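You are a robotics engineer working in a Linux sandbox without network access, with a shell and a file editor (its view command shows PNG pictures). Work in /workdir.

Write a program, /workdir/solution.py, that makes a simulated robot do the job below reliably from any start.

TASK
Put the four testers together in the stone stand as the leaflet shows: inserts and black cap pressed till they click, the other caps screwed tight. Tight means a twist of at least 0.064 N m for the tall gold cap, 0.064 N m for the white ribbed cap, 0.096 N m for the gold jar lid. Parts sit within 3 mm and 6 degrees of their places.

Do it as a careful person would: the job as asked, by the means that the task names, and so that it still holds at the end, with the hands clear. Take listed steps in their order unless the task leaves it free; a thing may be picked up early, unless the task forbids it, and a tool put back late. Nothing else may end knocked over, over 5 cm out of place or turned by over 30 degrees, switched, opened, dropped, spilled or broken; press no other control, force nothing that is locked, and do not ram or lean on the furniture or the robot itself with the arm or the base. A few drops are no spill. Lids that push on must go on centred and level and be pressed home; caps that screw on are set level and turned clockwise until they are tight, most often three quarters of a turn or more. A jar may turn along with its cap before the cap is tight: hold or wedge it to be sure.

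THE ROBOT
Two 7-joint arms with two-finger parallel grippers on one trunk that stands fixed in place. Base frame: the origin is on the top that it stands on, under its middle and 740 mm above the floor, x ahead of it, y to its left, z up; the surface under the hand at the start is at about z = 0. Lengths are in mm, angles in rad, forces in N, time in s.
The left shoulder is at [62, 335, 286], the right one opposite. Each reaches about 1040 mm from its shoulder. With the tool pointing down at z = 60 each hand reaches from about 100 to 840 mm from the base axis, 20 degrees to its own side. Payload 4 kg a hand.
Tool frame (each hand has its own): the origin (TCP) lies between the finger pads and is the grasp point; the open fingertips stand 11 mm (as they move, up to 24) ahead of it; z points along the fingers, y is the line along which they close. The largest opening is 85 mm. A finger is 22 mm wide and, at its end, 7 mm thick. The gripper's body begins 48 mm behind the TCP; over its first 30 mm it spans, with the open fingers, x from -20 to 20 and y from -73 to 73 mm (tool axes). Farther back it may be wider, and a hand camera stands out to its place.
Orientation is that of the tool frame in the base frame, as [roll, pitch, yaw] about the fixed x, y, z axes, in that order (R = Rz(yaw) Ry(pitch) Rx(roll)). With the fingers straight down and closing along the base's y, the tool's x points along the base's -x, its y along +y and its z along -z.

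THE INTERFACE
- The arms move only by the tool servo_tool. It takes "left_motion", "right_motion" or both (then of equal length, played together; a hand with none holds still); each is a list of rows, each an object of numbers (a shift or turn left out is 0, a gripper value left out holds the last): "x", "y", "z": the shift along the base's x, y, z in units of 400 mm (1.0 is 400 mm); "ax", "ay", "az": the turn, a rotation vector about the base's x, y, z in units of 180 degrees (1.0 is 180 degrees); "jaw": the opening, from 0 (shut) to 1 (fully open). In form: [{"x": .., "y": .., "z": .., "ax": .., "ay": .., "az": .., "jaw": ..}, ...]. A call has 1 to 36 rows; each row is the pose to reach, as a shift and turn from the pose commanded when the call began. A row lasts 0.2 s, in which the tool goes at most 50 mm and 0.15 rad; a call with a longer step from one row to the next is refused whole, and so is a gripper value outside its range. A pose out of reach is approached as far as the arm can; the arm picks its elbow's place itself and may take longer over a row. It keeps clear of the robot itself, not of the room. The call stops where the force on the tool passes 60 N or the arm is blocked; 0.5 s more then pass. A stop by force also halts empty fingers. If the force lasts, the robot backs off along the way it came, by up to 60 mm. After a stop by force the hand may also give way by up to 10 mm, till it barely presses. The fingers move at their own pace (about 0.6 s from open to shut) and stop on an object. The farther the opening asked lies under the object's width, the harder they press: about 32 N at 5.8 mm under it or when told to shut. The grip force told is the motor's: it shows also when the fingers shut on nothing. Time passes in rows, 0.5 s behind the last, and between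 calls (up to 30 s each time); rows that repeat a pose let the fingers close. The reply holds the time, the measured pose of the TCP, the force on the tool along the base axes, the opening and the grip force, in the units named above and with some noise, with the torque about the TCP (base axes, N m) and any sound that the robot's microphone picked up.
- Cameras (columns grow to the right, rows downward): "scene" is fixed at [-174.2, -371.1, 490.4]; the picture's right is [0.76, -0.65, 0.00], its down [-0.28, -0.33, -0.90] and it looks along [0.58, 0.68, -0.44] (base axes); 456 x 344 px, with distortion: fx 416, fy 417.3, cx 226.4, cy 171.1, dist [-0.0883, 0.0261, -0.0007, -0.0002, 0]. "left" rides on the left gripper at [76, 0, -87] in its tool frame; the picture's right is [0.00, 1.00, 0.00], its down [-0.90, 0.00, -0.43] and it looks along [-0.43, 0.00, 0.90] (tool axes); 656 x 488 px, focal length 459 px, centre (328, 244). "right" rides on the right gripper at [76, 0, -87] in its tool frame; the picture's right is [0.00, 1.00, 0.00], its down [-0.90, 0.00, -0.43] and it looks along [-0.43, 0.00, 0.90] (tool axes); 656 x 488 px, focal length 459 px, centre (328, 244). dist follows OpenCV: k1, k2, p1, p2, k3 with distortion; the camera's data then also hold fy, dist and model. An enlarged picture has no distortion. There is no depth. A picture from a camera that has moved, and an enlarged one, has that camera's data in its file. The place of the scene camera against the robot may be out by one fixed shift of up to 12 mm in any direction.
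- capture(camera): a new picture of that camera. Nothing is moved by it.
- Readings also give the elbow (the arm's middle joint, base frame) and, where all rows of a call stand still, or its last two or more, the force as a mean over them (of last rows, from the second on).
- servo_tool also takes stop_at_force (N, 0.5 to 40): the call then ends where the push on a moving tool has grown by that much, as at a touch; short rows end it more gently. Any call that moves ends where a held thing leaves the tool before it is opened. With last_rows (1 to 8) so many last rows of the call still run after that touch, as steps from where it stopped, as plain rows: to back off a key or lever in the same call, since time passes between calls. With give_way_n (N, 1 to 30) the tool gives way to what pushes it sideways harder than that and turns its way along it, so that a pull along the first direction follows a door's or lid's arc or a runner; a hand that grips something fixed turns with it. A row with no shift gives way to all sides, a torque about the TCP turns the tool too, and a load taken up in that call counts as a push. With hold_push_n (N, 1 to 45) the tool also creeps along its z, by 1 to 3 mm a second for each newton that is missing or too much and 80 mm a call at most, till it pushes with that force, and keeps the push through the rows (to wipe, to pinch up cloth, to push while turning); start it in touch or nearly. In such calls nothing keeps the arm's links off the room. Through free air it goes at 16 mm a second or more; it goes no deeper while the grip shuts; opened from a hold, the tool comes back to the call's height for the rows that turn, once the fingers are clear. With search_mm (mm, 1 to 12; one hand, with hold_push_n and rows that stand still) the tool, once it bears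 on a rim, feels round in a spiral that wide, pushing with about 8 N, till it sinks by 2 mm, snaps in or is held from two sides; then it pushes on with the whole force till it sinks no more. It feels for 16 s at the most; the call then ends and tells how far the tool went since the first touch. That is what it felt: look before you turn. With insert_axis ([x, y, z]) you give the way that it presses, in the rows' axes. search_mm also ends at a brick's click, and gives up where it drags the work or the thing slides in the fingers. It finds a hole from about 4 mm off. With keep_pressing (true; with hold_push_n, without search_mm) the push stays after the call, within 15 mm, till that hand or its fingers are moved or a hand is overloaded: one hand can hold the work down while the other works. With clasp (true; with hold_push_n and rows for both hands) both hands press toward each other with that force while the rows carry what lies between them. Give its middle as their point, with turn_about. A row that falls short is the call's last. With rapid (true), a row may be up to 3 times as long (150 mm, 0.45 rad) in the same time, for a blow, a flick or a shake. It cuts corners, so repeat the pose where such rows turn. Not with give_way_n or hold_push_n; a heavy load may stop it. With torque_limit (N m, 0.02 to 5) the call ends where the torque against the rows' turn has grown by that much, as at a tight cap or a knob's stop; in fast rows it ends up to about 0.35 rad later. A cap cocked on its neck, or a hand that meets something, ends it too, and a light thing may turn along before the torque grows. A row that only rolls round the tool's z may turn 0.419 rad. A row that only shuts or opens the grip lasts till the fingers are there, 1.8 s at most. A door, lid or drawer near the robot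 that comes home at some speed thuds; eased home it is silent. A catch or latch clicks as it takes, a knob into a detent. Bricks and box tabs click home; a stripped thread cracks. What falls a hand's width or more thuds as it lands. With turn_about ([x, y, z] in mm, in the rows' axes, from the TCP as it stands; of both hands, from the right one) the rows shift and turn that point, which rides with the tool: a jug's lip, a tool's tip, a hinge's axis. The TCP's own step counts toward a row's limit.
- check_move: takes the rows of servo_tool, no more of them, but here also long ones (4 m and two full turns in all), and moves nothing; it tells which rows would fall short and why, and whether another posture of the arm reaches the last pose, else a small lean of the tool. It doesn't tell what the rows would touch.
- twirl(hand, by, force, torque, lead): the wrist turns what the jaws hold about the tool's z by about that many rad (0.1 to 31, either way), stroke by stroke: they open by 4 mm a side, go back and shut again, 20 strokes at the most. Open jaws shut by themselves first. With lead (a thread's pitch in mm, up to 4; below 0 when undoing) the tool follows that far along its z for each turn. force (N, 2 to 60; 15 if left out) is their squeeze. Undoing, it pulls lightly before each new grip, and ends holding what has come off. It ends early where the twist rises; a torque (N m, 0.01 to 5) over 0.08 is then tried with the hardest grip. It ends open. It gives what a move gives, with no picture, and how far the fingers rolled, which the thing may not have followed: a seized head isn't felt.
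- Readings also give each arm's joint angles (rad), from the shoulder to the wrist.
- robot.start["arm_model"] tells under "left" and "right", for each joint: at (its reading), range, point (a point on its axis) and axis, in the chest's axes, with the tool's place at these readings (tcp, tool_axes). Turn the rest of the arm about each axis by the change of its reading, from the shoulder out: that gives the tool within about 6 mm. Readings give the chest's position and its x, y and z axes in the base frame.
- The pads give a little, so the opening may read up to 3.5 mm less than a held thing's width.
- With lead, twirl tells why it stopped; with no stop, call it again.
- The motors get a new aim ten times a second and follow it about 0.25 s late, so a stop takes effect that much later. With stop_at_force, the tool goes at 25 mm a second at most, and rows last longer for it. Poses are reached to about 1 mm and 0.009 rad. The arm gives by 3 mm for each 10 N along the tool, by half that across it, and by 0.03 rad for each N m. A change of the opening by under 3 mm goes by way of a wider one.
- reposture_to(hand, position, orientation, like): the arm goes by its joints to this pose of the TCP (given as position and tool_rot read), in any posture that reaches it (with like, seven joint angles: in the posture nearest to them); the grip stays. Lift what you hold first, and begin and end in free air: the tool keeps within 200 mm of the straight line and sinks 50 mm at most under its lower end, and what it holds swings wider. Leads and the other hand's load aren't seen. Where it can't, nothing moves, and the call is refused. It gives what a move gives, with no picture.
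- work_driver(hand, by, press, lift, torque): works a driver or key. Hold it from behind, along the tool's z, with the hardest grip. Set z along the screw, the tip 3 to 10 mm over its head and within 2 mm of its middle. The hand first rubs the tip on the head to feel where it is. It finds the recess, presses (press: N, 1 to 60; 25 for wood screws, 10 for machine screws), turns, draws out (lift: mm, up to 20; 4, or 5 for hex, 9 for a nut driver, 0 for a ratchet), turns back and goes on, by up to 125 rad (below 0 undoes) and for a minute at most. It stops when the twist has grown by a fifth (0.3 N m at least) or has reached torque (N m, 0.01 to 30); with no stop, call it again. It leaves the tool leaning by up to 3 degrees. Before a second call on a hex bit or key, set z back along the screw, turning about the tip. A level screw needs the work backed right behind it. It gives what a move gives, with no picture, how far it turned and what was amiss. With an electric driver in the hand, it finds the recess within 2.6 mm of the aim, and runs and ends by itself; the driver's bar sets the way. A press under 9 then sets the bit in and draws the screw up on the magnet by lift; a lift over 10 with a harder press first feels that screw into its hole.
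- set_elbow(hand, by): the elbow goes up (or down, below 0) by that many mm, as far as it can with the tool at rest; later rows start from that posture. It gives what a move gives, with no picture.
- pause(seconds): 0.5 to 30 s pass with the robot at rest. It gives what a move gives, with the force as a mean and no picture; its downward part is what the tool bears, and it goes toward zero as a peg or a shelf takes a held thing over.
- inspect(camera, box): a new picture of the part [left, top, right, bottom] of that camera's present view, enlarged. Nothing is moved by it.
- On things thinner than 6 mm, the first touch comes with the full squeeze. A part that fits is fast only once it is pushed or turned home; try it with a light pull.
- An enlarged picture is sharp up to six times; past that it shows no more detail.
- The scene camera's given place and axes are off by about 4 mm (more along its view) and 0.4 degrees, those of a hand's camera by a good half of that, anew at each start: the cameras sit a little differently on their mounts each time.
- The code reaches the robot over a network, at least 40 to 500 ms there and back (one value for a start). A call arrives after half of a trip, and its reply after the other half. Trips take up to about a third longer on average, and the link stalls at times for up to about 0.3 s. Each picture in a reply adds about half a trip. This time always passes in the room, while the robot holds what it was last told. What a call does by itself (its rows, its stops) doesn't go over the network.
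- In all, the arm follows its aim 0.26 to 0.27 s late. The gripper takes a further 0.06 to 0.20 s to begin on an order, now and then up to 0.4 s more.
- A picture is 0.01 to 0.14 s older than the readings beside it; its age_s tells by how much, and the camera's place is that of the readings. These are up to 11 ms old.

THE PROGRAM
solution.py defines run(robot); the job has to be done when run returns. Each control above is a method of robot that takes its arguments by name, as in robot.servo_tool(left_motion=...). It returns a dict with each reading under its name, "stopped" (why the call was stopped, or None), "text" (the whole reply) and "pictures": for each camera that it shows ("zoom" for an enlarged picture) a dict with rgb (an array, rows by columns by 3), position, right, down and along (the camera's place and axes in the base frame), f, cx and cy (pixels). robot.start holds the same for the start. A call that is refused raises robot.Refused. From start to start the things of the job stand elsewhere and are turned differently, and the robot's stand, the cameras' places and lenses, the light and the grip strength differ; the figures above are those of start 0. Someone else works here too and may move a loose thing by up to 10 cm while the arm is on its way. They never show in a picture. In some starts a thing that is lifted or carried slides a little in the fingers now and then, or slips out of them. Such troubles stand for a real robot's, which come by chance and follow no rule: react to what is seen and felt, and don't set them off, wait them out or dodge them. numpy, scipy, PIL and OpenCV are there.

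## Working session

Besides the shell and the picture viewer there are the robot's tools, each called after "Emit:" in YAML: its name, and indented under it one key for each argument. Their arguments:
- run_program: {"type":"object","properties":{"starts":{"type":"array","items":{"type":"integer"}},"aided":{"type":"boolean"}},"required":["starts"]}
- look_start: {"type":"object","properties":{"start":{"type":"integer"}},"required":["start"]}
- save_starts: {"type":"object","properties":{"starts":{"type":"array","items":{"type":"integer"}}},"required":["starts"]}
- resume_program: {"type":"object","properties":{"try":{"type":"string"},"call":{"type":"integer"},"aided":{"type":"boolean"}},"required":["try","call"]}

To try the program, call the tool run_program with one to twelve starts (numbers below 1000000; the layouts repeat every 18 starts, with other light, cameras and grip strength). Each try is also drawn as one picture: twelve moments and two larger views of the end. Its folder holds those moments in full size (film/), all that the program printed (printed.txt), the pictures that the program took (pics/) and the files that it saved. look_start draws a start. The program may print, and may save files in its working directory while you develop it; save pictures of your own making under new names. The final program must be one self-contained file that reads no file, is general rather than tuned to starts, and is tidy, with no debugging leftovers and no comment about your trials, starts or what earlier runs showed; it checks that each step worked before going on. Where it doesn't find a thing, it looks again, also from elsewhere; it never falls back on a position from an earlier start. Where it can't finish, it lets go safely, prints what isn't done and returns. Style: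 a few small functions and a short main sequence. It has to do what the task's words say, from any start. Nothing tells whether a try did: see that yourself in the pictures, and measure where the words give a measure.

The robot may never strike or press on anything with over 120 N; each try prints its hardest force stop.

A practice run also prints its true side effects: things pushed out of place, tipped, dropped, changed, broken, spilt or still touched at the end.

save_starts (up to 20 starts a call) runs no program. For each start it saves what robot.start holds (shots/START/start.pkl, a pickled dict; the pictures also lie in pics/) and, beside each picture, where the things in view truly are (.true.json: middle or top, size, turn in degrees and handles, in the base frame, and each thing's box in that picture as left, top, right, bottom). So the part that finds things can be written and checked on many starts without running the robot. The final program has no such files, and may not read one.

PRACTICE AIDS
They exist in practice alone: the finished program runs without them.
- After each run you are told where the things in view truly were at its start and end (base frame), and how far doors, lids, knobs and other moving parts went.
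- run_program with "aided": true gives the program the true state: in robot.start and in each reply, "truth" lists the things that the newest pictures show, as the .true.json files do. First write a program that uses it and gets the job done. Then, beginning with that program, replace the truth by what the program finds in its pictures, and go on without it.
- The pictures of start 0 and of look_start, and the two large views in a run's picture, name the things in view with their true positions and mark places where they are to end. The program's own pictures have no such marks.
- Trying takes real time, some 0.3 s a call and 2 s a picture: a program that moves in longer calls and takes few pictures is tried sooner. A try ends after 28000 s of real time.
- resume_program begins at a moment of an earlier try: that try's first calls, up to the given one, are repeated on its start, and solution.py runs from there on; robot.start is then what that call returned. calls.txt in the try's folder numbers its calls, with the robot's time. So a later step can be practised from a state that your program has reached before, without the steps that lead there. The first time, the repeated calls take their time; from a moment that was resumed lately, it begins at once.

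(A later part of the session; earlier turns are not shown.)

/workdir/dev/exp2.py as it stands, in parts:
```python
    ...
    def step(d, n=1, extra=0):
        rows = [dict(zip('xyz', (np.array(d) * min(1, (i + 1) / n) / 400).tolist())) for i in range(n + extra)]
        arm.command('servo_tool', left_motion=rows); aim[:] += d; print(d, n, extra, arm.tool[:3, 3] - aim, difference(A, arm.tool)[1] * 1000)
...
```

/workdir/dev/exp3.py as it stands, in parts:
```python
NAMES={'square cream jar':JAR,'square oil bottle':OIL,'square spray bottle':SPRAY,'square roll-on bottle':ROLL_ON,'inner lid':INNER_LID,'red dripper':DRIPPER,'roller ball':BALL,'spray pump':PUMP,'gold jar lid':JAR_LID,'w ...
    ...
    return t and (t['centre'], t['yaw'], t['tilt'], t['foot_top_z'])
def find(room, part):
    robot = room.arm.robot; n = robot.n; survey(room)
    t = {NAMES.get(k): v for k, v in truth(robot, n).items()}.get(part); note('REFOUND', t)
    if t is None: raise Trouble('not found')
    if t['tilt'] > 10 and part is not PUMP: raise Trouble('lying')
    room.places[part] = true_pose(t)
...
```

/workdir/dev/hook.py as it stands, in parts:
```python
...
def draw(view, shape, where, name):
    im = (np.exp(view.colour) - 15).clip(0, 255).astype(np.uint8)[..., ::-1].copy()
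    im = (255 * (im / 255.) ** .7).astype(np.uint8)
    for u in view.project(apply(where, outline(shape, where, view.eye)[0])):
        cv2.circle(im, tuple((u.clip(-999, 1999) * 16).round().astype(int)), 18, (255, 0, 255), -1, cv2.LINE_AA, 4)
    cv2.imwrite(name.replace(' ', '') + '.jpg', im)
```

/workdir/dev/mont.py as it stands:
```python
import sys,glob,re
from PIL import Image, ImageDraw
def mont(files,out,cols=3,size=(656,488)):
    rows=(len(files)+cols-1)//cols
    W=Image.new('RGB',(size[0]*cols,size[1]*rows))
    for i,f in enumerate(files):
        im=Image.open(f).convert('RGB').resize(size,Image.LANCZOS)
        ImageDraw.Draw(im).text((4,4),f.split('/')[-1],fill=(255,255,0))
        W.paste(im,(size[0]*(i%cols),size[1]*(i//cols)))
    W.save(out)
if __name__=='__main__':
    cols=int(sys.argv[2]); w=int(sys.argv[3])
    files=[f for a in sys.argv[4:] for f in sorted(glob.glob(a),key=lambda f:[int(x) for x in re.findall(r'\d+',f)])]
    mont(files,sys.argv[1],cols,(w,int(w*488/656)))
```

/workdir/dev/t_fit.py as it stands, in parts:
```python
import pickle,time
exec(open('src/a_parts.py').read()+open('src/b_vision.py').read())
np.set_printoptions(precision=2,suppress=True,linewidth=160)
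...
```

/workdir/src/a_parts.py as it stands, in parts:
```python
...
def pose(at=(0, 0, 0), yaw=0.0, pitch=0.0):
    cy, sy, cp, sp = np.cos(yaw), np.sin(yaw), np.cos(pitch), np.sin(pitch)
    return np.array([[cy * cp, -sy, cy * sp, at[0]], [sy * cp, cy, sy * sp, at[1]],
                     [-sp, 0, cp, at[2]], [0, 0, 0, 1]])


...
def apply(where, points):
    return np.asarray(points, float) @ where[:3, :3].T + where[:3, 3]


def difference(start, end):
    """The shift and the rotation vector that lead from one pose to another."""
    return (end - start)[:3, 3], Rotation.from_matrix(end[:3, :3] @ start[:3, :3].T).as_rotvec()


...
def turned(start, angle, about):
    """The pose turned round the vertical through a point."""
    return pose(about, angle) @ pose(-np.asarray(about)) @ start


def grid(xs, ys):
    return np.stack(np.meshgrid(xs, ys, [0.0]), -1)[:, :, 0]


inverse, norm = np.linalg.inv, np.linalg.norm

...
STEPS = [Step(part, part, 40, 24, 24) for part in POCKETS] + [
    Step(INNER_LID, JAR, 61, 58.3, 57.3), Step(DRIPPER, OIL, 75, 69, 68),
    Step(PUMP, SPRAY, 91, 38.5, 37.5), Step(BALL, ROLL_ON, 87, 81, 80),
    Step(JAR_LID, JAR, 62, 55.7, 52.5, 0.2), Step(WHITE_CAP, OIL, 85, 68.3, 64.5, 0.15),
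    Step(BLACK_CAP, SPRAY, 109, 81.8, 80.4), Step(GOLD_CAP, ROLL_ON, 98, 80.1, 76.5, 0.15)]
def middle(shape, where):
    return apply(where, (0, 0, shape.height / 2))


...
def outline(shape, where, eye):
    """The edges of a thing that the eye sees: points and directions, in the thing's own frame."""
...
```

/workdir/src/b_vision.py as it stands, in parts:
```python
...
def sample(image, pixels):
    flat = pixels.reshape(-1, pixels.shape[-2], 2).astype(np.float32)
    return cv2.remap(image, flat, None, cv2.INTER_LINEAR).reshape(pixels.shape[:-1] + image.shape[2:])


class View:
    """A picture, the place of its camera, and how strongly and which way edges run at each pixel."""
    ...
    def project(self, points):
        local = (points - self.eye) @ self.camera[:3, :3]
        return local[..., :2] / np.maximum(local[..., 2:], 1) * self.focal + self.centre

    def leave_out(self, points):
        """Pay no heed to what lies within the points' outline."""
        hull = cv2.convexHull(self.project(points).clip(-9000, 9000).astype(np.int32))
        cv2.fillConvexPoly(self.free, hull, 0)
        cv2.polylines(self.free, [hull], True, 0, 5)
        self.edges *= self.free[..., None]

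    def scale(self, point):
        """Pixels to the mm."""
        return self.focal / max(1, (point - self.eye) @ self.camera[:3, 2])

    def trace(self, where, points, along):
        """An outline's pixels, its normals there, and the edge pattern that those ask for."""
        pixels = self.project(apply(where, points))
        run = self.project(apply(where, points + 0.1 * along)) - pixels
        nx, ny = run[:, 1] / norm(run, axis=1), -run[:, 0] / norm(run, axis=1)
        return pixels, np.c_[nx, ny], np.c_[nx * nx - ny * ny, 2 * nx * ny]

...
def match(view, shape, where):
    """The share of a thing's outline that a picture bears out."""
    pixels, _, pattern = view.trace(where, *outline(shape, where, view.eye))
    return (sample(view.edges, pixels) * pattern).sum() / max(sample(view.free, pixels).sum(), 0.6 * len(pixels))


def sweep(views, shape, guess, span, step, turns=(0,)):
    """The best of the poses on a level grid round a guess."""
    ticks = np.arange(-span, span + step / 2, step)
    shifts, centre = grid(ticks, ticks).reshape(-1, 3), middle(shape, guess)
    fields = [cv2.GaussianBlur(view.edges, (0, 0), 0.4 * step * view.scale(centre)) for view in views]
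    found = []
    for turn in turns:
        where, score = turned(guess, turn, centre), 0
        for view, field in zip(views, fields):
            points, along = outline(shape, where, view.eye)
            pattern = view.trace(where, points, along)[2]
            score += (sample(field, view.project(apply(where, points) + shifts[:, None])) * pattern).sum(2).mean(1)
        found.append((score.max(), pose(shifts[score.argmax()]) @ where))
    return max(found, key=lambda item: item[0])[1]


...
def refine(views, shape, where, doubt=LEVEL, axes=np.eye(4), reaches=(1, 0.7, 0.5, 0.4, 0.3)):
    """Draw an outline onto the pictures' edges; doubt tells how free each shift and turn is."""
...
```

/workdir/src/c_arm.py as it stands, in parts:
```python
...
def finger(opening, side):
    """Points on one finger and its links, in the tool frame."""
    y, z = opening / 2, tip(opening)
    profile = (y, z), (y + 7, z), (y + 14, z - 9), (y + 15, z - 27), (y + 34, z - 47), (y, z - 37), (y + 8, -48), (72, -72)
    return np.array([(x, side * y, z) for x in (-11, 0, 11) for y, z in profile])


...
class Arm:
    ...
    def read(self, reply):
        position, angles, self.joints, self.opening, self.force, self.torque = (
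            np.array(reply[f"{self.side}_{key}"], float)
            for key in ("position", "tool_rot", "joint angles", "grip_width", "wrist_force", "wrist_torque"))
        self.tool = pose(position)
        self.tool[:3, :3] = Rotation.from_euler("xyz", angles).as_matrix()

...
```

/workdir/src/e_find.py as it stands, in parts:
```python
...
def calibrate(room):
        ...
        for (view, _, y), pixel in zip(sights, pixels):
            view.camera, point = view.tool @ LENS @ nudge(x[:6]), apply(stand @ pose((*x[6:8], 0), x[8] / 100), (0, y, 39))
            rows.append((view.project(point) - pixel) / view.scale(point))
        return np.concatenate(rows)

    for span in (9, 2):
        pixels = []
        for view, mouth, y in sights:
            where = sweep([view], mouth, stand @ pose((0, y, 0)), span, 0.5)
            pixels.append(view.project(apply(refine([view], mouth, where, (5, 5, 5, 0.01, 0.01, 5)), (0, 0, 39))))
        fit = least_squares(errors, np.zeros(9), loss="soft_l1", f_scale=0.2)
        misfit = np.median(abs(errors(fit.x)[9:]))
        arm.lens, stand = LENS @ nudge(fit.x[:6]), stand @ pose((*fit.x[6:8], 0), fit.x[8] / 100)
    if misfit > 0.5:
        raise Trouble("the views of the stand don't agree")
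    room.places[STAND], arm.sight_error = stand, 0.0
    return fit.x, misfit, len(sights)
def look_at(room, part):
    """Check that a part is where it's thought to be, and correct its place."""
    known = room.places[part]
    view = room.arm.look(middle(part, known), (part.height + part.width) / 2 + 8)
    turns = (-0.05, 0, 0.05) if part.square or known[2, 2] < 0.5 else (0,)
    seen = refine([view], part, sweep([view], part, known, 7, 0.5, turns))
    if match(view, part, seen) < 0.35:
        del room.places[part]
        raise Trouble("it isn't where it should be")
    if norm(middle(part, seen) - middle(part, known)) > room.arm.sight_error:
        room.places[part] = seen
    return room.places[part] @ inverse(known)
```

View /workdir/tmp/m.png

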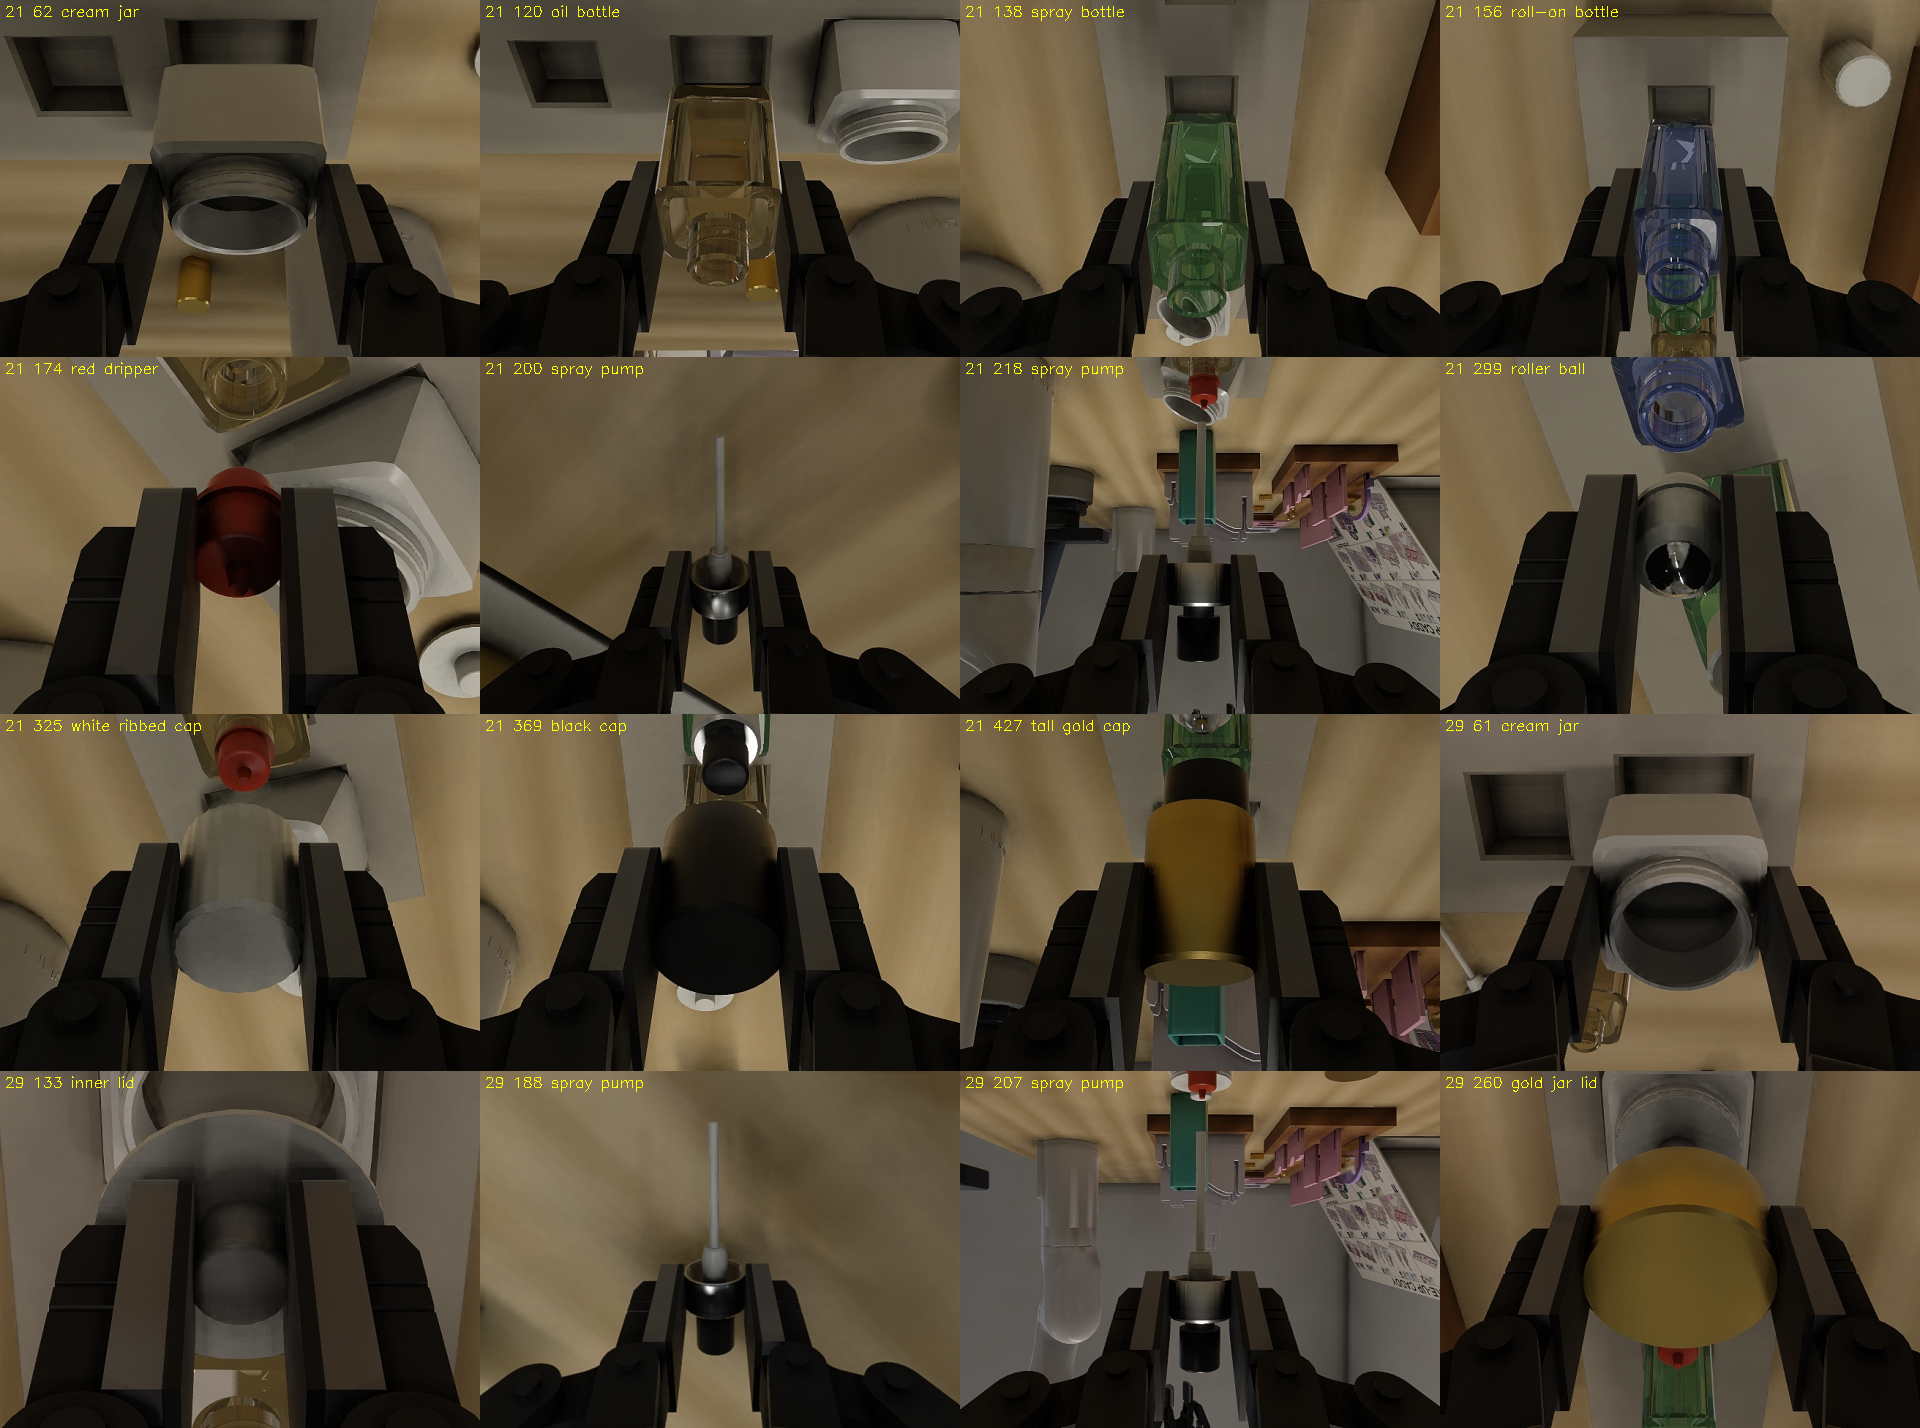

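```bash
cd /workdir; df -h . | tail -1; du -sh runs; python3 - <<'E'
import re
p='src/b_vision.py'; s=open(p).read()
old=s[s.index('def sweep('):s.index('LEVEL = ')]
new='''def sweep(views, shape, guesses, shifts, step):
    """The best of the poses that come of shifting some guesses over a grid with that step."""
    fields = [cv2.GaussianBlur(view.edges, (0, 0), 0.4 * step * view.scale(guesses[0][:3, 3])) for view in views]
    found = []
    for where in guesses:
        score = 0
        for view, field in zip(views, fields):
            points, along = outline(shape, where, view.eye)
            pattern = view.trace(where, points, along)[2]
            score += (sample(field, view.project(apply(where, points) + shifts[:, None])) * pattern).sum(2).mean(1)
        found.append((score.max(), pose(shifts[score.argmax()]) @ where))
    return max(found, key=lambda item: item[0])[1]


'''
s=s.replace(old,new); open(p,'w').write(s)
p='src/a_parts.py'; s=open(p).read()
s=s.replace('''inverse, norm =''','''def patch(span, step):
    """Level shifts on a square grid round zero."""
    ticks = np.arange(-span, span + step / 2, step)
    return grid(ticks, ticks).reshape(-1, 3)


inverse, norm =''')
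open(p,'w').write(s)
p='src/e_find.py'; s=open(p).read()
s=s.replace("sweep([view], mouth, stand @ pose((0, y, 0)), span, 0.5)","sweep([view], mouth, [stand @ pose((0, y, 0))], patch(span, 0.5), 0.5)")
s=s.replace("sweep([view], part, known, 7, 0.5, turns))","sweep([view], part, [turned(known, turn, middle(part, known)) for turn in turns], patch(7, 0.5), 0.5))")
open(p,'w').write(s)
E
cat > dev/t_hand.py <<'E'
import sys,glob,pickle,time
exec(''.join(open(f).read() for f in sorted(glob.glob('/workdir/src/[a-z]_*.py'))))
import os; os.chdir('/workdir/tmp'); exec(open('/workdir/dev/hook.py').read()); os.chdir('/workdir')
BY={s.part.name:s.part for s in STEPS}
def tool_of(r,side):
    T=pose(r[side+'_position']); T[:3,:3]=Rotation.from_euler('xyz',r[side+'_tool_rot']).as_matrix(); return T
def mkview(shot,lens,side):
    T=tool_of(shot[1],side); v=View(shot[0],T,lens)
    for s in (-1,1): v.leave_out(apply(T,finger(shot[1][side+'_grip_width'],s)))
    return v
def est(view,part,where):
    tool=view.tool; c=middle(part,where); pivot=tool.copy(); pivot[:3,3]=c
    ray=(c-view.eye)/norm(c-view.eye); across=np.cross(ray,tool[:3,1])
    shifts=grid(np.arange(-8,8.1,.4),np.arange(-7.5,8,1.5)).reshape(-1,3)@np.array([across,ray,ray])
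    g=[pivot@pose(pitch=a)@inverse(pivot)@where for a in np.radians(np.arange(-20,21,2.5))]
    w=sweep([view],part,g,shifts,0.4)
    return refine([view],part,w,(5,.3,5,.3,5,.3),tool,(.6,.4,.3,.2,.2))
if __name__=='__main__':
  out=[]
  for d in sys.argv[1:]:
    sh,tags=pickle.load(open(d+'/shots.pkl','rb'))
    for k,t in tags.items():
        if t[0]!='hand': continue
        part=BY[t[1]]; v=mkview(sh[k],t[3],t[4]); w0=v.tool@t[2]
        t0=time.time(); w=est(v,part,w0); dt=time.time()-t0
        tr={NAMES.get(x['name']):x for x in sh[k][2]}.get(part)
        R=v.tool[:3,:3]
        print(d[-2:],k,f'{part.name:17s}','mid',(middle(part,w)-middle(part,w0))@R,'foot',(w-w0)[:3,3],'rot',np.degrees(difference(w0,w)[1]@R),f'm0 {match(v,part,w0):.2f} m {match(v,part,w):.2f}','true',tr and (tr['centre']-middle(part,w0))@R)
        draw(v,part,w,f'tmp/h_{d[-2:]}_{k}')
E
export OMP_NUM_THREADS=1; rm -f tmp/h_*; python3 dev/t_hand.py runs/011_start20 runs/011_start21 runs/011_start29
```

```text
/dev/vda        252G  2.1G   80G   3% /
670M	runsTraceback (most recent call last):
  File "/workdir/dev/t_hand.py", line 26, in <module>
    tr={NAMES.get(x['name']):x for x in sh[k][2]}.get(part)
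        ^^^^^
NameError: name 'NAMES' is not defined
```

```bash
cd /workdir; tail -n 8 dev/hook.py | cut -c1-100; grep -n NAMES= dev/*.py | cut -c1-60; python3 - <<'E'
s=open('/workdir/dev/exp3.py').read()
i=s.index('def find(')
open('/workdir/dev/hook.py','a').write(s[:i]); open('/workdir/dev/exp3.py','w').write(s[i:])
E
export OMP_NUM_THREADS=1; python3 dev/t_hand.py runs/011_start20 runs/011_start21 runs/011_start29
```

```text
def show(T):
    return f'{T[:3,3].round(2)} z={T[:3,2].round(3)} yaw={np.degrees(np.arctan2(T[1,0],T[0,0])):.1f}
def draw(view, shape, where, name):
    im = (np.exp(view.colour) - 15).clip(0, 255).astype(np.uint8)[..., ::-1].copy()
    im = (255 * (im / 255.) ** .7).astype(np.uint8)
    for u in view.project(apply(where, outline(shape, where, view.eye)[0])):
        cv2.circle(im, tuple((u.clip(-999, 1999) * 16).round().astype(int)), 18, (255, 0, 255), -1, 
    cv2.imwrite(name.replace(' ', '') + '.jpg', im)
dev/exp3.py:1:NAMES={'square cream jar':JAR,'square oil bott
dev/layouts.py:2:NAMES={'square cream jar':JAR,'square oil b
20 61 cream jar         mid [-1.21  0.06  1.72] foot [-0.94 -0.07 -1.52] rot [ 0.01  1.55 -0.01] m0 0.52 m 0.59 true [-0.48 -0.24  0.17]
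20 79 oil bottle        mid [-6.05  0.07  6.1 ] foot [ 0.13 -7.74 -5.16] rot [-0.08 -1.98  0.04] m0 0.45 m 0.54 true [ 0.34 -0.23 -0.65]
20 97 spray bottle      mid [2.74 0.05 8.6 ] foot [-0.02 13.27 -6.78] rot [ 0.02 20.57 -0.03] m0 0.44 m 0.55 true [ 0.55  0.42 -0.48]
20 115 roll-on bottle    mid [1.99 0.03 0.66] foot [ 0.    5.82 -0.7 ] rot [ 0.02  7.21 -0.  ] m0 0.43 m 0.53 true [-0.05  0.37 -0.59]
20 133 inner lid         mid [-0.64  0.05  0.24] foot [-0.05  0.71 -0.24] rot [ 0.   -0.55  0.  ] m0 0.16 m 0.55 true [ 0.83 -0.06 -0.95]
20 160 red dripper       mid [-2.44  0.08  3.26] foot [ 0.07 -2.43 -3.25] rot [0.02 0.14 0.  ] m0 0.39 m 0.62 true [-0.5   0.28 -0.4 ]
20 186 spray pump        mid [-3.46  0.04  5.3 ] foot [-3.97 -0.1  -6.7 ] rot [-0.   -2.81 -0.02] m0 0.45 m 0.61 true [-0.44 -0.83  0.61]
20 256 roller ball       mid [-3.36  0.07  3.85] foot [ 0.06 -3.57 -3.84] rot [ 0.   -1.09  0.  ] m0 0.34 m 0.55 true [ 0.04 -0.27 -0.75]
20 282 gold jar lid      mid [-1.11  0.05  0.6 ] foot [ 0.05 -1.32 -0.08] rot [-0.   -0.33  0.  ] m0 0.26 m 0.89 true [ 0.01 -0.18 -0.57]
20 328 white ribbed cap  mid [-0.21 -0.01 -3.44] foot [-0.02  0.81  3.36] rot [-0.01  0.28  0.  ] m0 -0.03 m 0.64 true [ 0.16  0.16 -4.11]
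20 371 tall gold cap     mid [ 0.35  0.05 -0.84] foot [0.06 0.29 0.78] rot [-0.01 -0.68  0.  ] m0 0.66 m 0.71 true [-0.33  0.41  0.35]
21 62 cream jar         mid [ 1.06 -0.11  4.85] foot [ 2.68  0.1  -4.71] rot [ 0.01  9.36 -0.07] m0 0.35 m 0.61 true [2.52 0.06 3.14]
21 120 oil bottle        mid [ 2.65  0.11 -2.61] foot [ 2.99 -0.1   1.77] rot [-0.   -0.62 -0.01] m0 0.33 m 0.55 true [1.28 0.07 0.05]
21 138 spray bottle      mid [ 3.04  0.03 -2.38] foot [0.05 2.99 1.93] rot [-0.03 -0.6   0.  ] m0 0.37 m 0.52 true [ 0.46  0.09 -0.27]
21 156 roll-on bottle    mid [ 2.86  0.08 -1.05] foot [0.11 3.22 1.05] rot [-0.05  0.66  0.02] m0 0.32 m 0.59 true [ 0.02 -0.14  0.5 ]
21 174 red dripper       mid [-5.37 -0.28  7.08] foot [-3.35 -5.26 -6.24] rot [-0.    0.53 -0.  ] m0 0.37 m 0.57 true [-0.14  0.32  0.53]
21 200 spray pump        mid [-4.55 -0.19  6.9 ] foot [-3.58  3.7  -8.16] rot [ 0.01 -2.67  0.16] m0 0.52 m 0.73 true [-0.56 -0.15 -0.03]
21 218 spray pump        mid [-4.16  0.02  4.54] foot [ 0.15 -8.13  0.83] rot [-0.14 -3.25  0.18] m0 0.56 m 0.80 true [ 0.19 -0.1  -0.39]
21 299 roller ball       mid [-3.55 -0.09  4.2 ] foot [-1.07 -3.65 -4.19] rot [-0.  -1.3 -0. ] m0 0.38 m 0.50 true [-0.12 -0.1   0.15]
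21 325 white ribbed cap  mid [-0.85 -0.12  0.06] foot [-0.35 -0.85  0.06] rot [-0.02 -0.23  0.  ] m0 0.11 m 0.71 true [-0.69 -0.31  0.01]
21 369 black cap         mid [-0.76 -0.11  0.48] foot [-0.12 -0.86 -0.36] rot [ 0.03 -0.14 -0.  ] m0 0.41 m 0.74 true [-0.48 -0.42  0.58]
21 427 tall gold cap     mid [-0.54 -0.02 -0.02] foot [-0.02 -0.49  0.33] rot [-0.   -0.23  0.  ] m0 0.11 m 0.88 true [-0.32 -0.38 -0.27]
29 61 cream jar         mid [-0.94  0.03  1.48] foot [-0.83 -0.03 -1.48] rot [0.01 0.34 0.05] m0 0.42 m 0.62 true [ 0.51 -0.24 -0.4 ]
29 79 oil bottle        mid [ 1.79 -0.01 -1.66] foot [ 0.   -1.14  1.12] rot [-0.01 -2.34 -0.01] m0 0.36 m 0.52 true [ 0.21  0.14 -0.89]
29 97 spray bottle      mid [1.73 0.02 3.25] foot [ 0.03 -7.99 -2.81] rot [ 0.05 12.45 -0.04] m0 0.44 m 0.53 true [ 0.88 -0.07 -0.36]
29 115 roll-on bottle    mid [5.85 0.02 3.09] foot [15.46  0.07 -2.21] rot [ 0.01 18.69  0.01] m0 0.35 m 0.48 true [ 1.54  0.14 -0.52]
29 133 inner lid         mid [-0.78 -0.03 -0.27] foot [0.02 0.79 0.26] rot [-0.01 -0.06 -0.  ] m0 0.04 m 0.51 true [-0.08  0.48 -0.85]
29 160 red dripper       mid [-4.93  0.05  6.64] foot [-1.27  4.56 -6.62] rot [-0.    1.27  0.  ] m0 0.42 m 0.57 true [-0.37 -0.47  0.6 ]
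29 188 spray pump        mid [-2.14 -0.07  5.56] foot [ 1.26  1.1  -6.8 ] rot [ 0.   -1.73 -0.01] m0 0.14 m 0.28 true [-0.45 -0.    0.13]
29 207 spray pump        mid [-3.47  0.09  4.87] foot [ 0.15 -6.33  1.08] rot [-0.04 -0.73  0.09] m0 0.58 m 0.76 true [-0.19  0.15  0.95]
29 234 roller ball       mid [-4.21  0.02  4.71] foot [-5.4  -0.03 -4.06] rot [ 0.   -3.05 -0.  ] m0 0.14 m 0.52 true [-0.93  0.16 -0.12]
29 260 gold jar lid      mid [-0.56  0.01  0.31] foot [-0.01  0.63 -0.23] rot [-0.02 -0.17  0.  ] m0 0.55 m 0.82 true [ 0.38 -0.15 -0.76]
29 306 white ribbed cap  mid [-0.28  0.03  0.18] foot [-0.03  0.37 -0.09] rot [-0.  -0.2  0. ] m0 0.61 m 0.70 true [ 0.04 -0.3  -0.23]
29 349 black cap         mid [-0.92  0.02  0.18] foot [-0.25  0.95 -0.06] rot [ 0.08 -0.19 -0.01] m0 0.19 m 0.89 true [ 0.05  0.29 -0.01]
29 407 tall gold cap     mid [ 0.27 -0.05 -1.15] foot [0.06 0.21 1.1 ] rot [ 0.   -0.85 -0.  ] m0 0.29 m 0.86 true [ 0.   -0.21 -0.71]
```

```bash
cd /workdir; python3 dev/mont.py tmp/m.png 4 490 tmp/h_20_160.jpg tmp/h_29_160.jpg tmp/h_20_256.jpg tmp/h_29_234.jpg tmp/h_21_200.jpg tmp/h_21_218.jpg tmp/h_20_79.jpg tmp/h_29_79.jpg tmp/h_20_97.jpg tmp/h_21_138.jpg tmp/h_21_156.jpg tmp/h_29_115.jpg
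```

```text
(no output)
```

View /workdir/tmp/m.png

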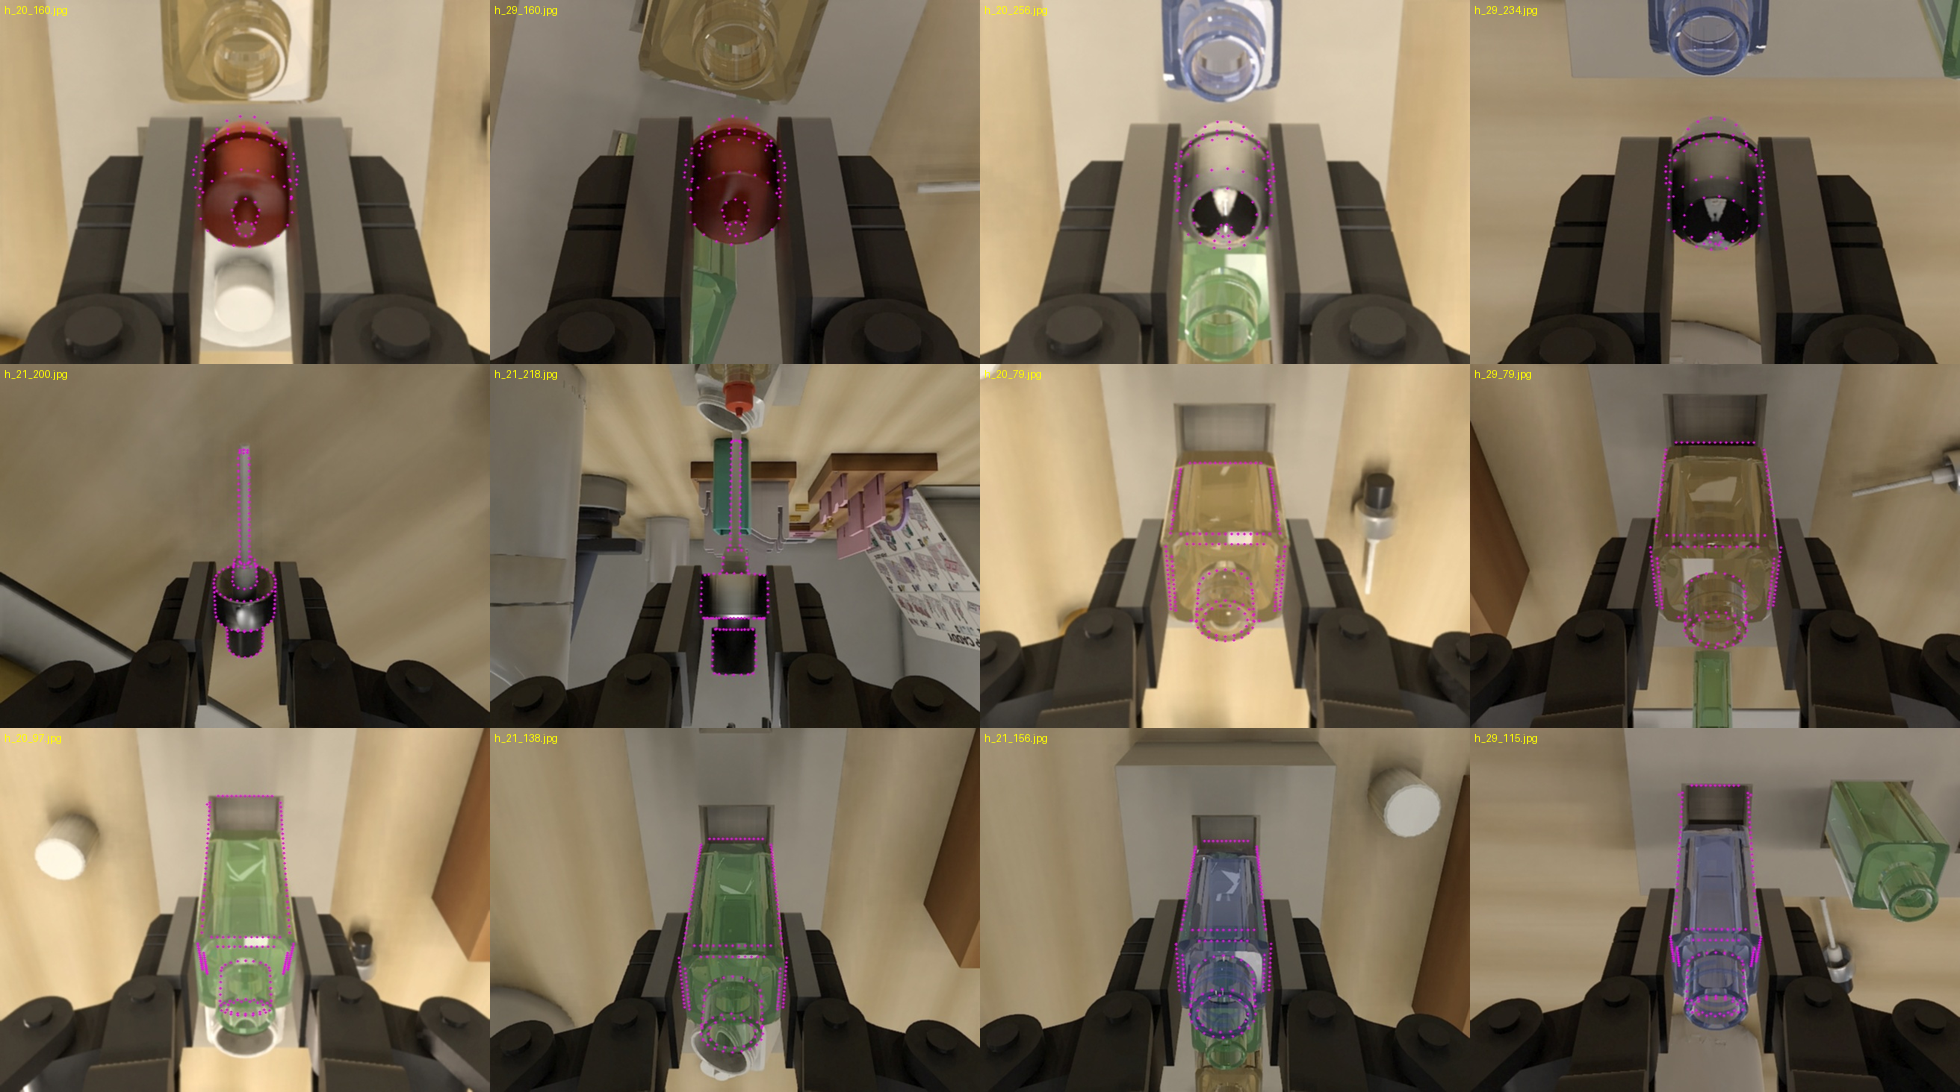

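```bash
cd /workdir/runs; sed -n '272,299p;322,345p' 011_start20/log.txt | cut -c1-230; grep -h "torque_limit" 011_start2*/log.txt | grep stopped | cut -c1-210 | awk '{print $2,$13,$14,$15,$16,$17,$18,$19,$20,$21,$22,$23,$24,$25}' | head -30
```

```text
  #289 l repost 0 t=567.4 p=[269.0, 463.3, 190.0] F=[-0.7, 0.2, -1.0] Tz=0.0 yaw=2.093 w=51.7 g=0.1   
  #290 l servo_ 1 t=568.6 p=[269.2, 463.3, 178.7] F=[-0.1, 0.3, 0.3] Tz=0.01 yaw=2.093 w=51.7 g=0.1   
  #291 l servo_ 1 t=569.6 p=[269.1, 463.3, 178.7] F=[-0.3, -0.2, 0.2] Tz=0.02 yaw=2.093 w=51.7 g=0.0   
LOOK gold jar lid [276.5  449.45  66.2 ] [-0.03  0.46 -0.  ] ([276.0, 450.0, 66.0], -105.0, 0, [56.0, 77.0])
  #293 l servo_ 3 t=571.7 p=[273.8, 457.7, 131.0] F=[-0.8, -0.5, 0.5] Tz=-0.01 yaw=2.093 w=51.7 g=0.2   
  #294 l servo_ 10 t=574.6 p=[275.8, 451.7, 83.6] F=[-0.3, 0.5, -0.9] Tz=0.04 yaw=2.093 w=51.7 g=0.0 {'stop_at_force': 5}  
  #295 l servo_ 1 t=576.6 p=[275.5, 451.7, 83.7] F=[0.3, 0.3, 1.2] Tz=-0.05 yaw=2.093 w=40.1 g=34.4   
  #296 l servo_ 21 t=581.7 p=[278.6, 449.1, 82.9] F=[-1.6, 1.0, 0.7] Tz=0.06 yaw=-0.524 w=40.1 g=34.4 {'torque_limit': 0.2}  
  #297 l servo_ 1 t=583.5 p=[279.1, 449.0, 82.9] F=[0.1, 0.6, 0.1] Tz=0.0 yaw=-0.524 w=51.3 g=0.0   
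  #298 l servo_ 21 t=588.5 p=[275.3, 452.1, 82.9] F=[-0.2, -0.8, 1.8] Tz=-0.02 yaw=2.098 w=51.3 g=0.1   
  #299 l servo_ 1 t=590.0 p=[275.1, 452.1, 82.9] F=[-0.8, 0.0, -0.4] Tz=-0.04 yaw=2.096 w=40.0 g=34.6   
  #300 l servo_ 21 t=595.1 p=[278.5, 448.9, 82.4] F=[-0.7, 0.1, 0.1] Tz=0.01 yaw=-0.524 w=40.0 g=34.9 {'torque_limit': 0.2}  
  #301 l servo_ 1 t=596.4 p=[278.4, 449.0, 82.9] F=[-0.4, -1.0, 0.8] Tz=0.02 yaw=-0.523 w=51.2 g=0.2   
  #302 l servo_ 21 t=601.5 p=[275.7, 452.5, 81.9] F=[0.0, 1.6, -0.8] Tz=-0.02 yaw=2.098 w=51.2 g=0.0   
  #303 l servo_ 1 t=603.2 p=[275.2, 451.9, 81.9] F=[-0.1, -1.2, 0.2] Tz=-0.02 yaw=2.096 w=40.0 g=35.0   
  #304 l servo_ 21 t=608.3 p=[278.2, 448.6, 81.3] F=[-2.1, -0.6, 1.3] Tz=0.13 yaw=-0.516 w=40.0 g=34.5 {'torque_limit': 0.2}  
  #305 l servo_ 1 t=609.6 p=[279.0, 449.2, 81.1] F=[-0.8, 0.0, 0.5] Tz=0.01 yaw=-0.524 w=51.6 g=0.2   
  #306 l servo_ 21 t=614.6 p=[275.1, 452.1, 81.3] F=[0.5, 0.4, -1.3] Tz=-0.04 yaw=2.095 w=51.1 g=0.0   
  #307 l servo_ 1 t=615.9 p=[275.0, 452.0, 81.3] F=[-0.9, 0.5, 0.9] Tz=-0.01 yaw=2.096 w=40.2 g=34.3   
  #308 l servo_ 21 t=617.2 p=[275.1, 452.1, 81.2] F=[1.2, -1.0, 0.4] Tz=-0.07 yaw=2.037 w=40.7 g=34.8 {'torque_limit': 0.2} stopped in row 2 (left hand): the torque grew by the amount asked 
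  #309 l servo_ 1 t=618.7 p=[275.1, 452.1, 81.2] F=[0.8, -0.4, 0.2] Tz=0.02 yaw=2.037 w=52.1 g=0.0   
  #310 l servo_ 1 t=619.7 p=[275.0, 452.1, 81.0] F=[0.7, 0.5, 0.2] Tz=-0.02 yaw=2.101 w=52.1 g=0.1   
  #311 l servo_ 1 t=621.8 p=[275.4, 451.2, 81.3] F=[0.6, 0.4, -0.2] Tz=-0.03 yaw=2.101 w=40.6 g=35.0   
  #312 l servo_ 21 t=623.1 p=[275.7, 451.2, 81.3] F=[-0.3, -0.6, 0.9] Tz=-0.08 yaw=2.025 w=40.5 g=35.5 {'torque_limit': 0.2} stopped in row 3 (left hand): the torque grew by the amount asked 
  #313 l servo_ 1 t=624.3 p=[275.7, 451.2, 81.2] F=[0.1, 0.1, 0.4] Tz=0.0 yaw=2.025 w=52.0 g=0.0   
  #314 l servo_ 1 t=625.4 p=[275.0, 452.0, 81.1] F=[-0.7, 0.6, 0.6] Tz=0.02 yaw=2.092 w=52.0 g=0.1   
  #315 l servo_ 4 t=627.1 p=[268.2, 463.9, 177.2] F=[1.0, 1.0, -0.9] Tz=-0.01 yaw=2.094 w=52.0 g=0.0   
DONE gold jar lid 0
  #337 l servo_ 3 t=663.7 p=[271.4, 513.1, 147.9] F=[-0.3, 0.3, -0.1] Tz=0.01 yaw=2.094 w=33.0 g=0.1   
  #338 l servo_ 10 t=666.6 p=[275.1, 508.5, 101.7] F=[-0.5, 0.0, 0.0] Tz=-0.03 yaw=2.094 w=33.0 g=0.0 {'stop_at_force': 5}  
  #339 l servo_ 1 t=668.0 p=[275.1, 508.5, 101.5] F=[0.5, -0.3, 0.0] Tz=0.03 yaw=2.094 w=21.8 g=34.9   
  #340 l servo_ 21 t=673.1 p=[278.6, 505.3, 100.6] F=[-1.8, -0.1, 0.1] Tz=0.0 yaw=-0.52 w=21.8 g=34.8 {'torque_limit': 0.15}  
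  #341 l servo_ 1 t=674.4 p=[278.9, 505.4, 100.6] F=[0.0, 0.6, -0.6] Tz=0.0 yaw=-0.524 w=33.8 g=0.1   
  #342 l servo_ 21 t=679.5 p=[275.1, 508.9, 100.2] F=[0.3, -0.8, 0.7] Tz=-0.01 yaw=2.093 w=33.8 g=0.1   
  #343 l servo_ 1 t=680.9 p=[275.1, 509.0, 100.2] F=[0.6, 1.2, -0.1] Tz=0.01 yaw=2.093 w=21.9 g=34.1   
  #344 l servo_ 21 t=686.0 p=[278.1, 505.0, 99.3] F=[1.0, -0.3, 0.2] Tz=0.03 yaw=-0.522 w=21.9 g=34.8 {'torque_limit': 0.15}  
  #345 l servo_ 1 t=687.8 p=[278.2, 505.0, 100.6] F=[0.3, -0.5, -0.4] Tz=-0.01 yaw=-0.52 w=33.6 g=0.0   
  #346 l servo_ 21 t=692.9 p=[274.2, 508.5, 99.9] F=[-0.2, 0.9, -0.6] Tz=0.0 yaw=2.096 w=33.6 g=0.0   
  #347 l servo_ 1 t=694.4 p=[274.6, 509.0, 100.1] F=[0.7, -0.3, 0.4] Tz=-0.01 yaw=2.094 w=22.0 g=35.4   
  #348 l servo_ 21 t=699.6 p=[278.3, 505.1, 98.9] F=[-0.2, 0.4, -0.4] Tz=0.0 yaw=-0.523 w=22.0 g=34.8 {'torque_limit': 0.15}  
  #349 l servo_ 1 t=701.4 p=[278.3, 505.1, 98.8] F=[-0.1, -0.7, -0.5] Tz=-0.01 yaw=-0.522 w=33.6 g=0.0   
  #350 l servo_ 21 t=706.4 p=[274.7, 508.6, 98.6] F=[-0.8, 0.5, 0.1] Tz=-0.04 yaw=2.096 w=33.6 g=0.0   
  #351 l servo_ 1 t=707.9 p=[275.1, 508.7, 98.8] F=[-0.4, -0.2, 0.3] Tz=0.02 yaw=2.093 w=21.8 g=35.0   
  #352 l servo_ 21 t=711.6 p=[278.5, 507.6, 98.2] F=[-0.1, 0.0, 0.1] Tz=0.0 yaw=0.475 w=22.5 g=35.0 {'torque_limit': 0.15} stopped in row 14 (left hand): the torque grew by the amount asked 
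  #353 l servo_ 1 t=713.0 p=[278.4, 507.6, 98.2] F=[-0.1, 0.1, 0.1] Tz=-0.03 yaw=0.475 w=33.6 g=0.1   
  #354 l servo_ 13 t=716.4 p=[274.4, 508.4, 98.3] F=[0.2, -0.4, -0.5] Tz=0.0 yaw=2.093 w=33.6 g=0.0   
  #355 l servo_ 1 t=717.8 p=[274.4, 508.5, 98.4] F=[0.3, 0.3, 0.2] Tz=0.0 yaw=2.089 w=21.8 g=34.6   
  #356 l servo_ 21 t=719.0 p=[274.5, 508.7, 98.5] F=[0.6, 0.2, 0.0] Tz=-0.01 yaw=2.037 w=22.3 g=34.7 {'torque_limit': 0.15} stopped in row 2 (left hand): the torque grew by the amount asked 
  #357 l servo_ 1 t=720.3 p=[274.5, 508.7, 98.4] F=[0.0, 0.8, -0.2] Tz=0.0 yaw=2.039 w=33.5 g=0.0   
  #358 l servo_ 1 t=721.4 p=[274.9, 507.7, 98.4] F=[-0.3, -0.4, 0.3] Tz=0.01 yaw=2.098 w=33.5 g=0.1   
  #359 l servo_ 4 t=723.2 p=[270.0, 520.7, 192.5] F=[1.3, 0.1, -0.1] Tz=0.01 yaw=2.096 w=33.5 g=0.0   
DONE white ribbed cap 0
l yaw=2.037 w=40.7 g=34.8 {'torque_limit': 0.2} stopped in row 2 (left hand): the torque
l yaw=2.025 w=40.5 g=35.5 {'torque_limit': 0.2} stopped in row 3 (left hand): the torque
l yaw=0.475 w=22.5 g=35.0 {'torque_limit': 0.15} stopped in row 14 (left hand): the torque
l yaw=2.037 w=22.3 g=34.7 {'torque_limit': 0.15} stopped in row 2 (left hand): the torque
l yaw=0.167 w=21.0 g=34.7 {'torque_limit': 0.15} stopped in row 14 (left hand): the torque
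l yaw=1.747 w=20.8 g=35.1 {'torque_limit': 0.15} stopped in row 3 (left hand): the torque
l yaw=0.208 w=22.9 g=25.4 {'torque_limit': 0.15} stopped in row 14 (left hand): the torque
l yaw=1.723 w=22.5 g=25.9 {'torque_limit': 0.15} stopped in row 3 (left hand): the torque
l yaw=0.251 w=20.5 g=25.8 {'torque_limit': 0.15} stopped in row 16 (left hand): the torque
l yaw=1.819 w=20.7 g=25.8 {'torque_limit': 0.15} stopped in row 3 (left hand): the torque
l yaw=-1.1 w=40.6 g=26.7 {'torque_limit': 0.2} stopped in row 2 (left hand): the torque
l yaw=-1.122 w=41.0 g=27.3 {'torque_limit': 0.2} stopped in row 3 (left hand): the torque
l yaw=-0.066 w=22.7 g=27.4 {'torque_limit': 0.15} stopped in row 14 (left hand): the torque
l yaw=1.494 w=22.8 g=27.1 {'torque_limit': 0.15} stopped in row 3 (left hand): the torque
l yaw=-0.332 w=20.1 g=27.2 {'torque_limit': 0.15} stopped in row 14 (left hand): the torque
l yaw=1.264 w=20.1 g=26.9 {'torque_limit': 0.15} stopped in row 2 (left hand): the torque
```

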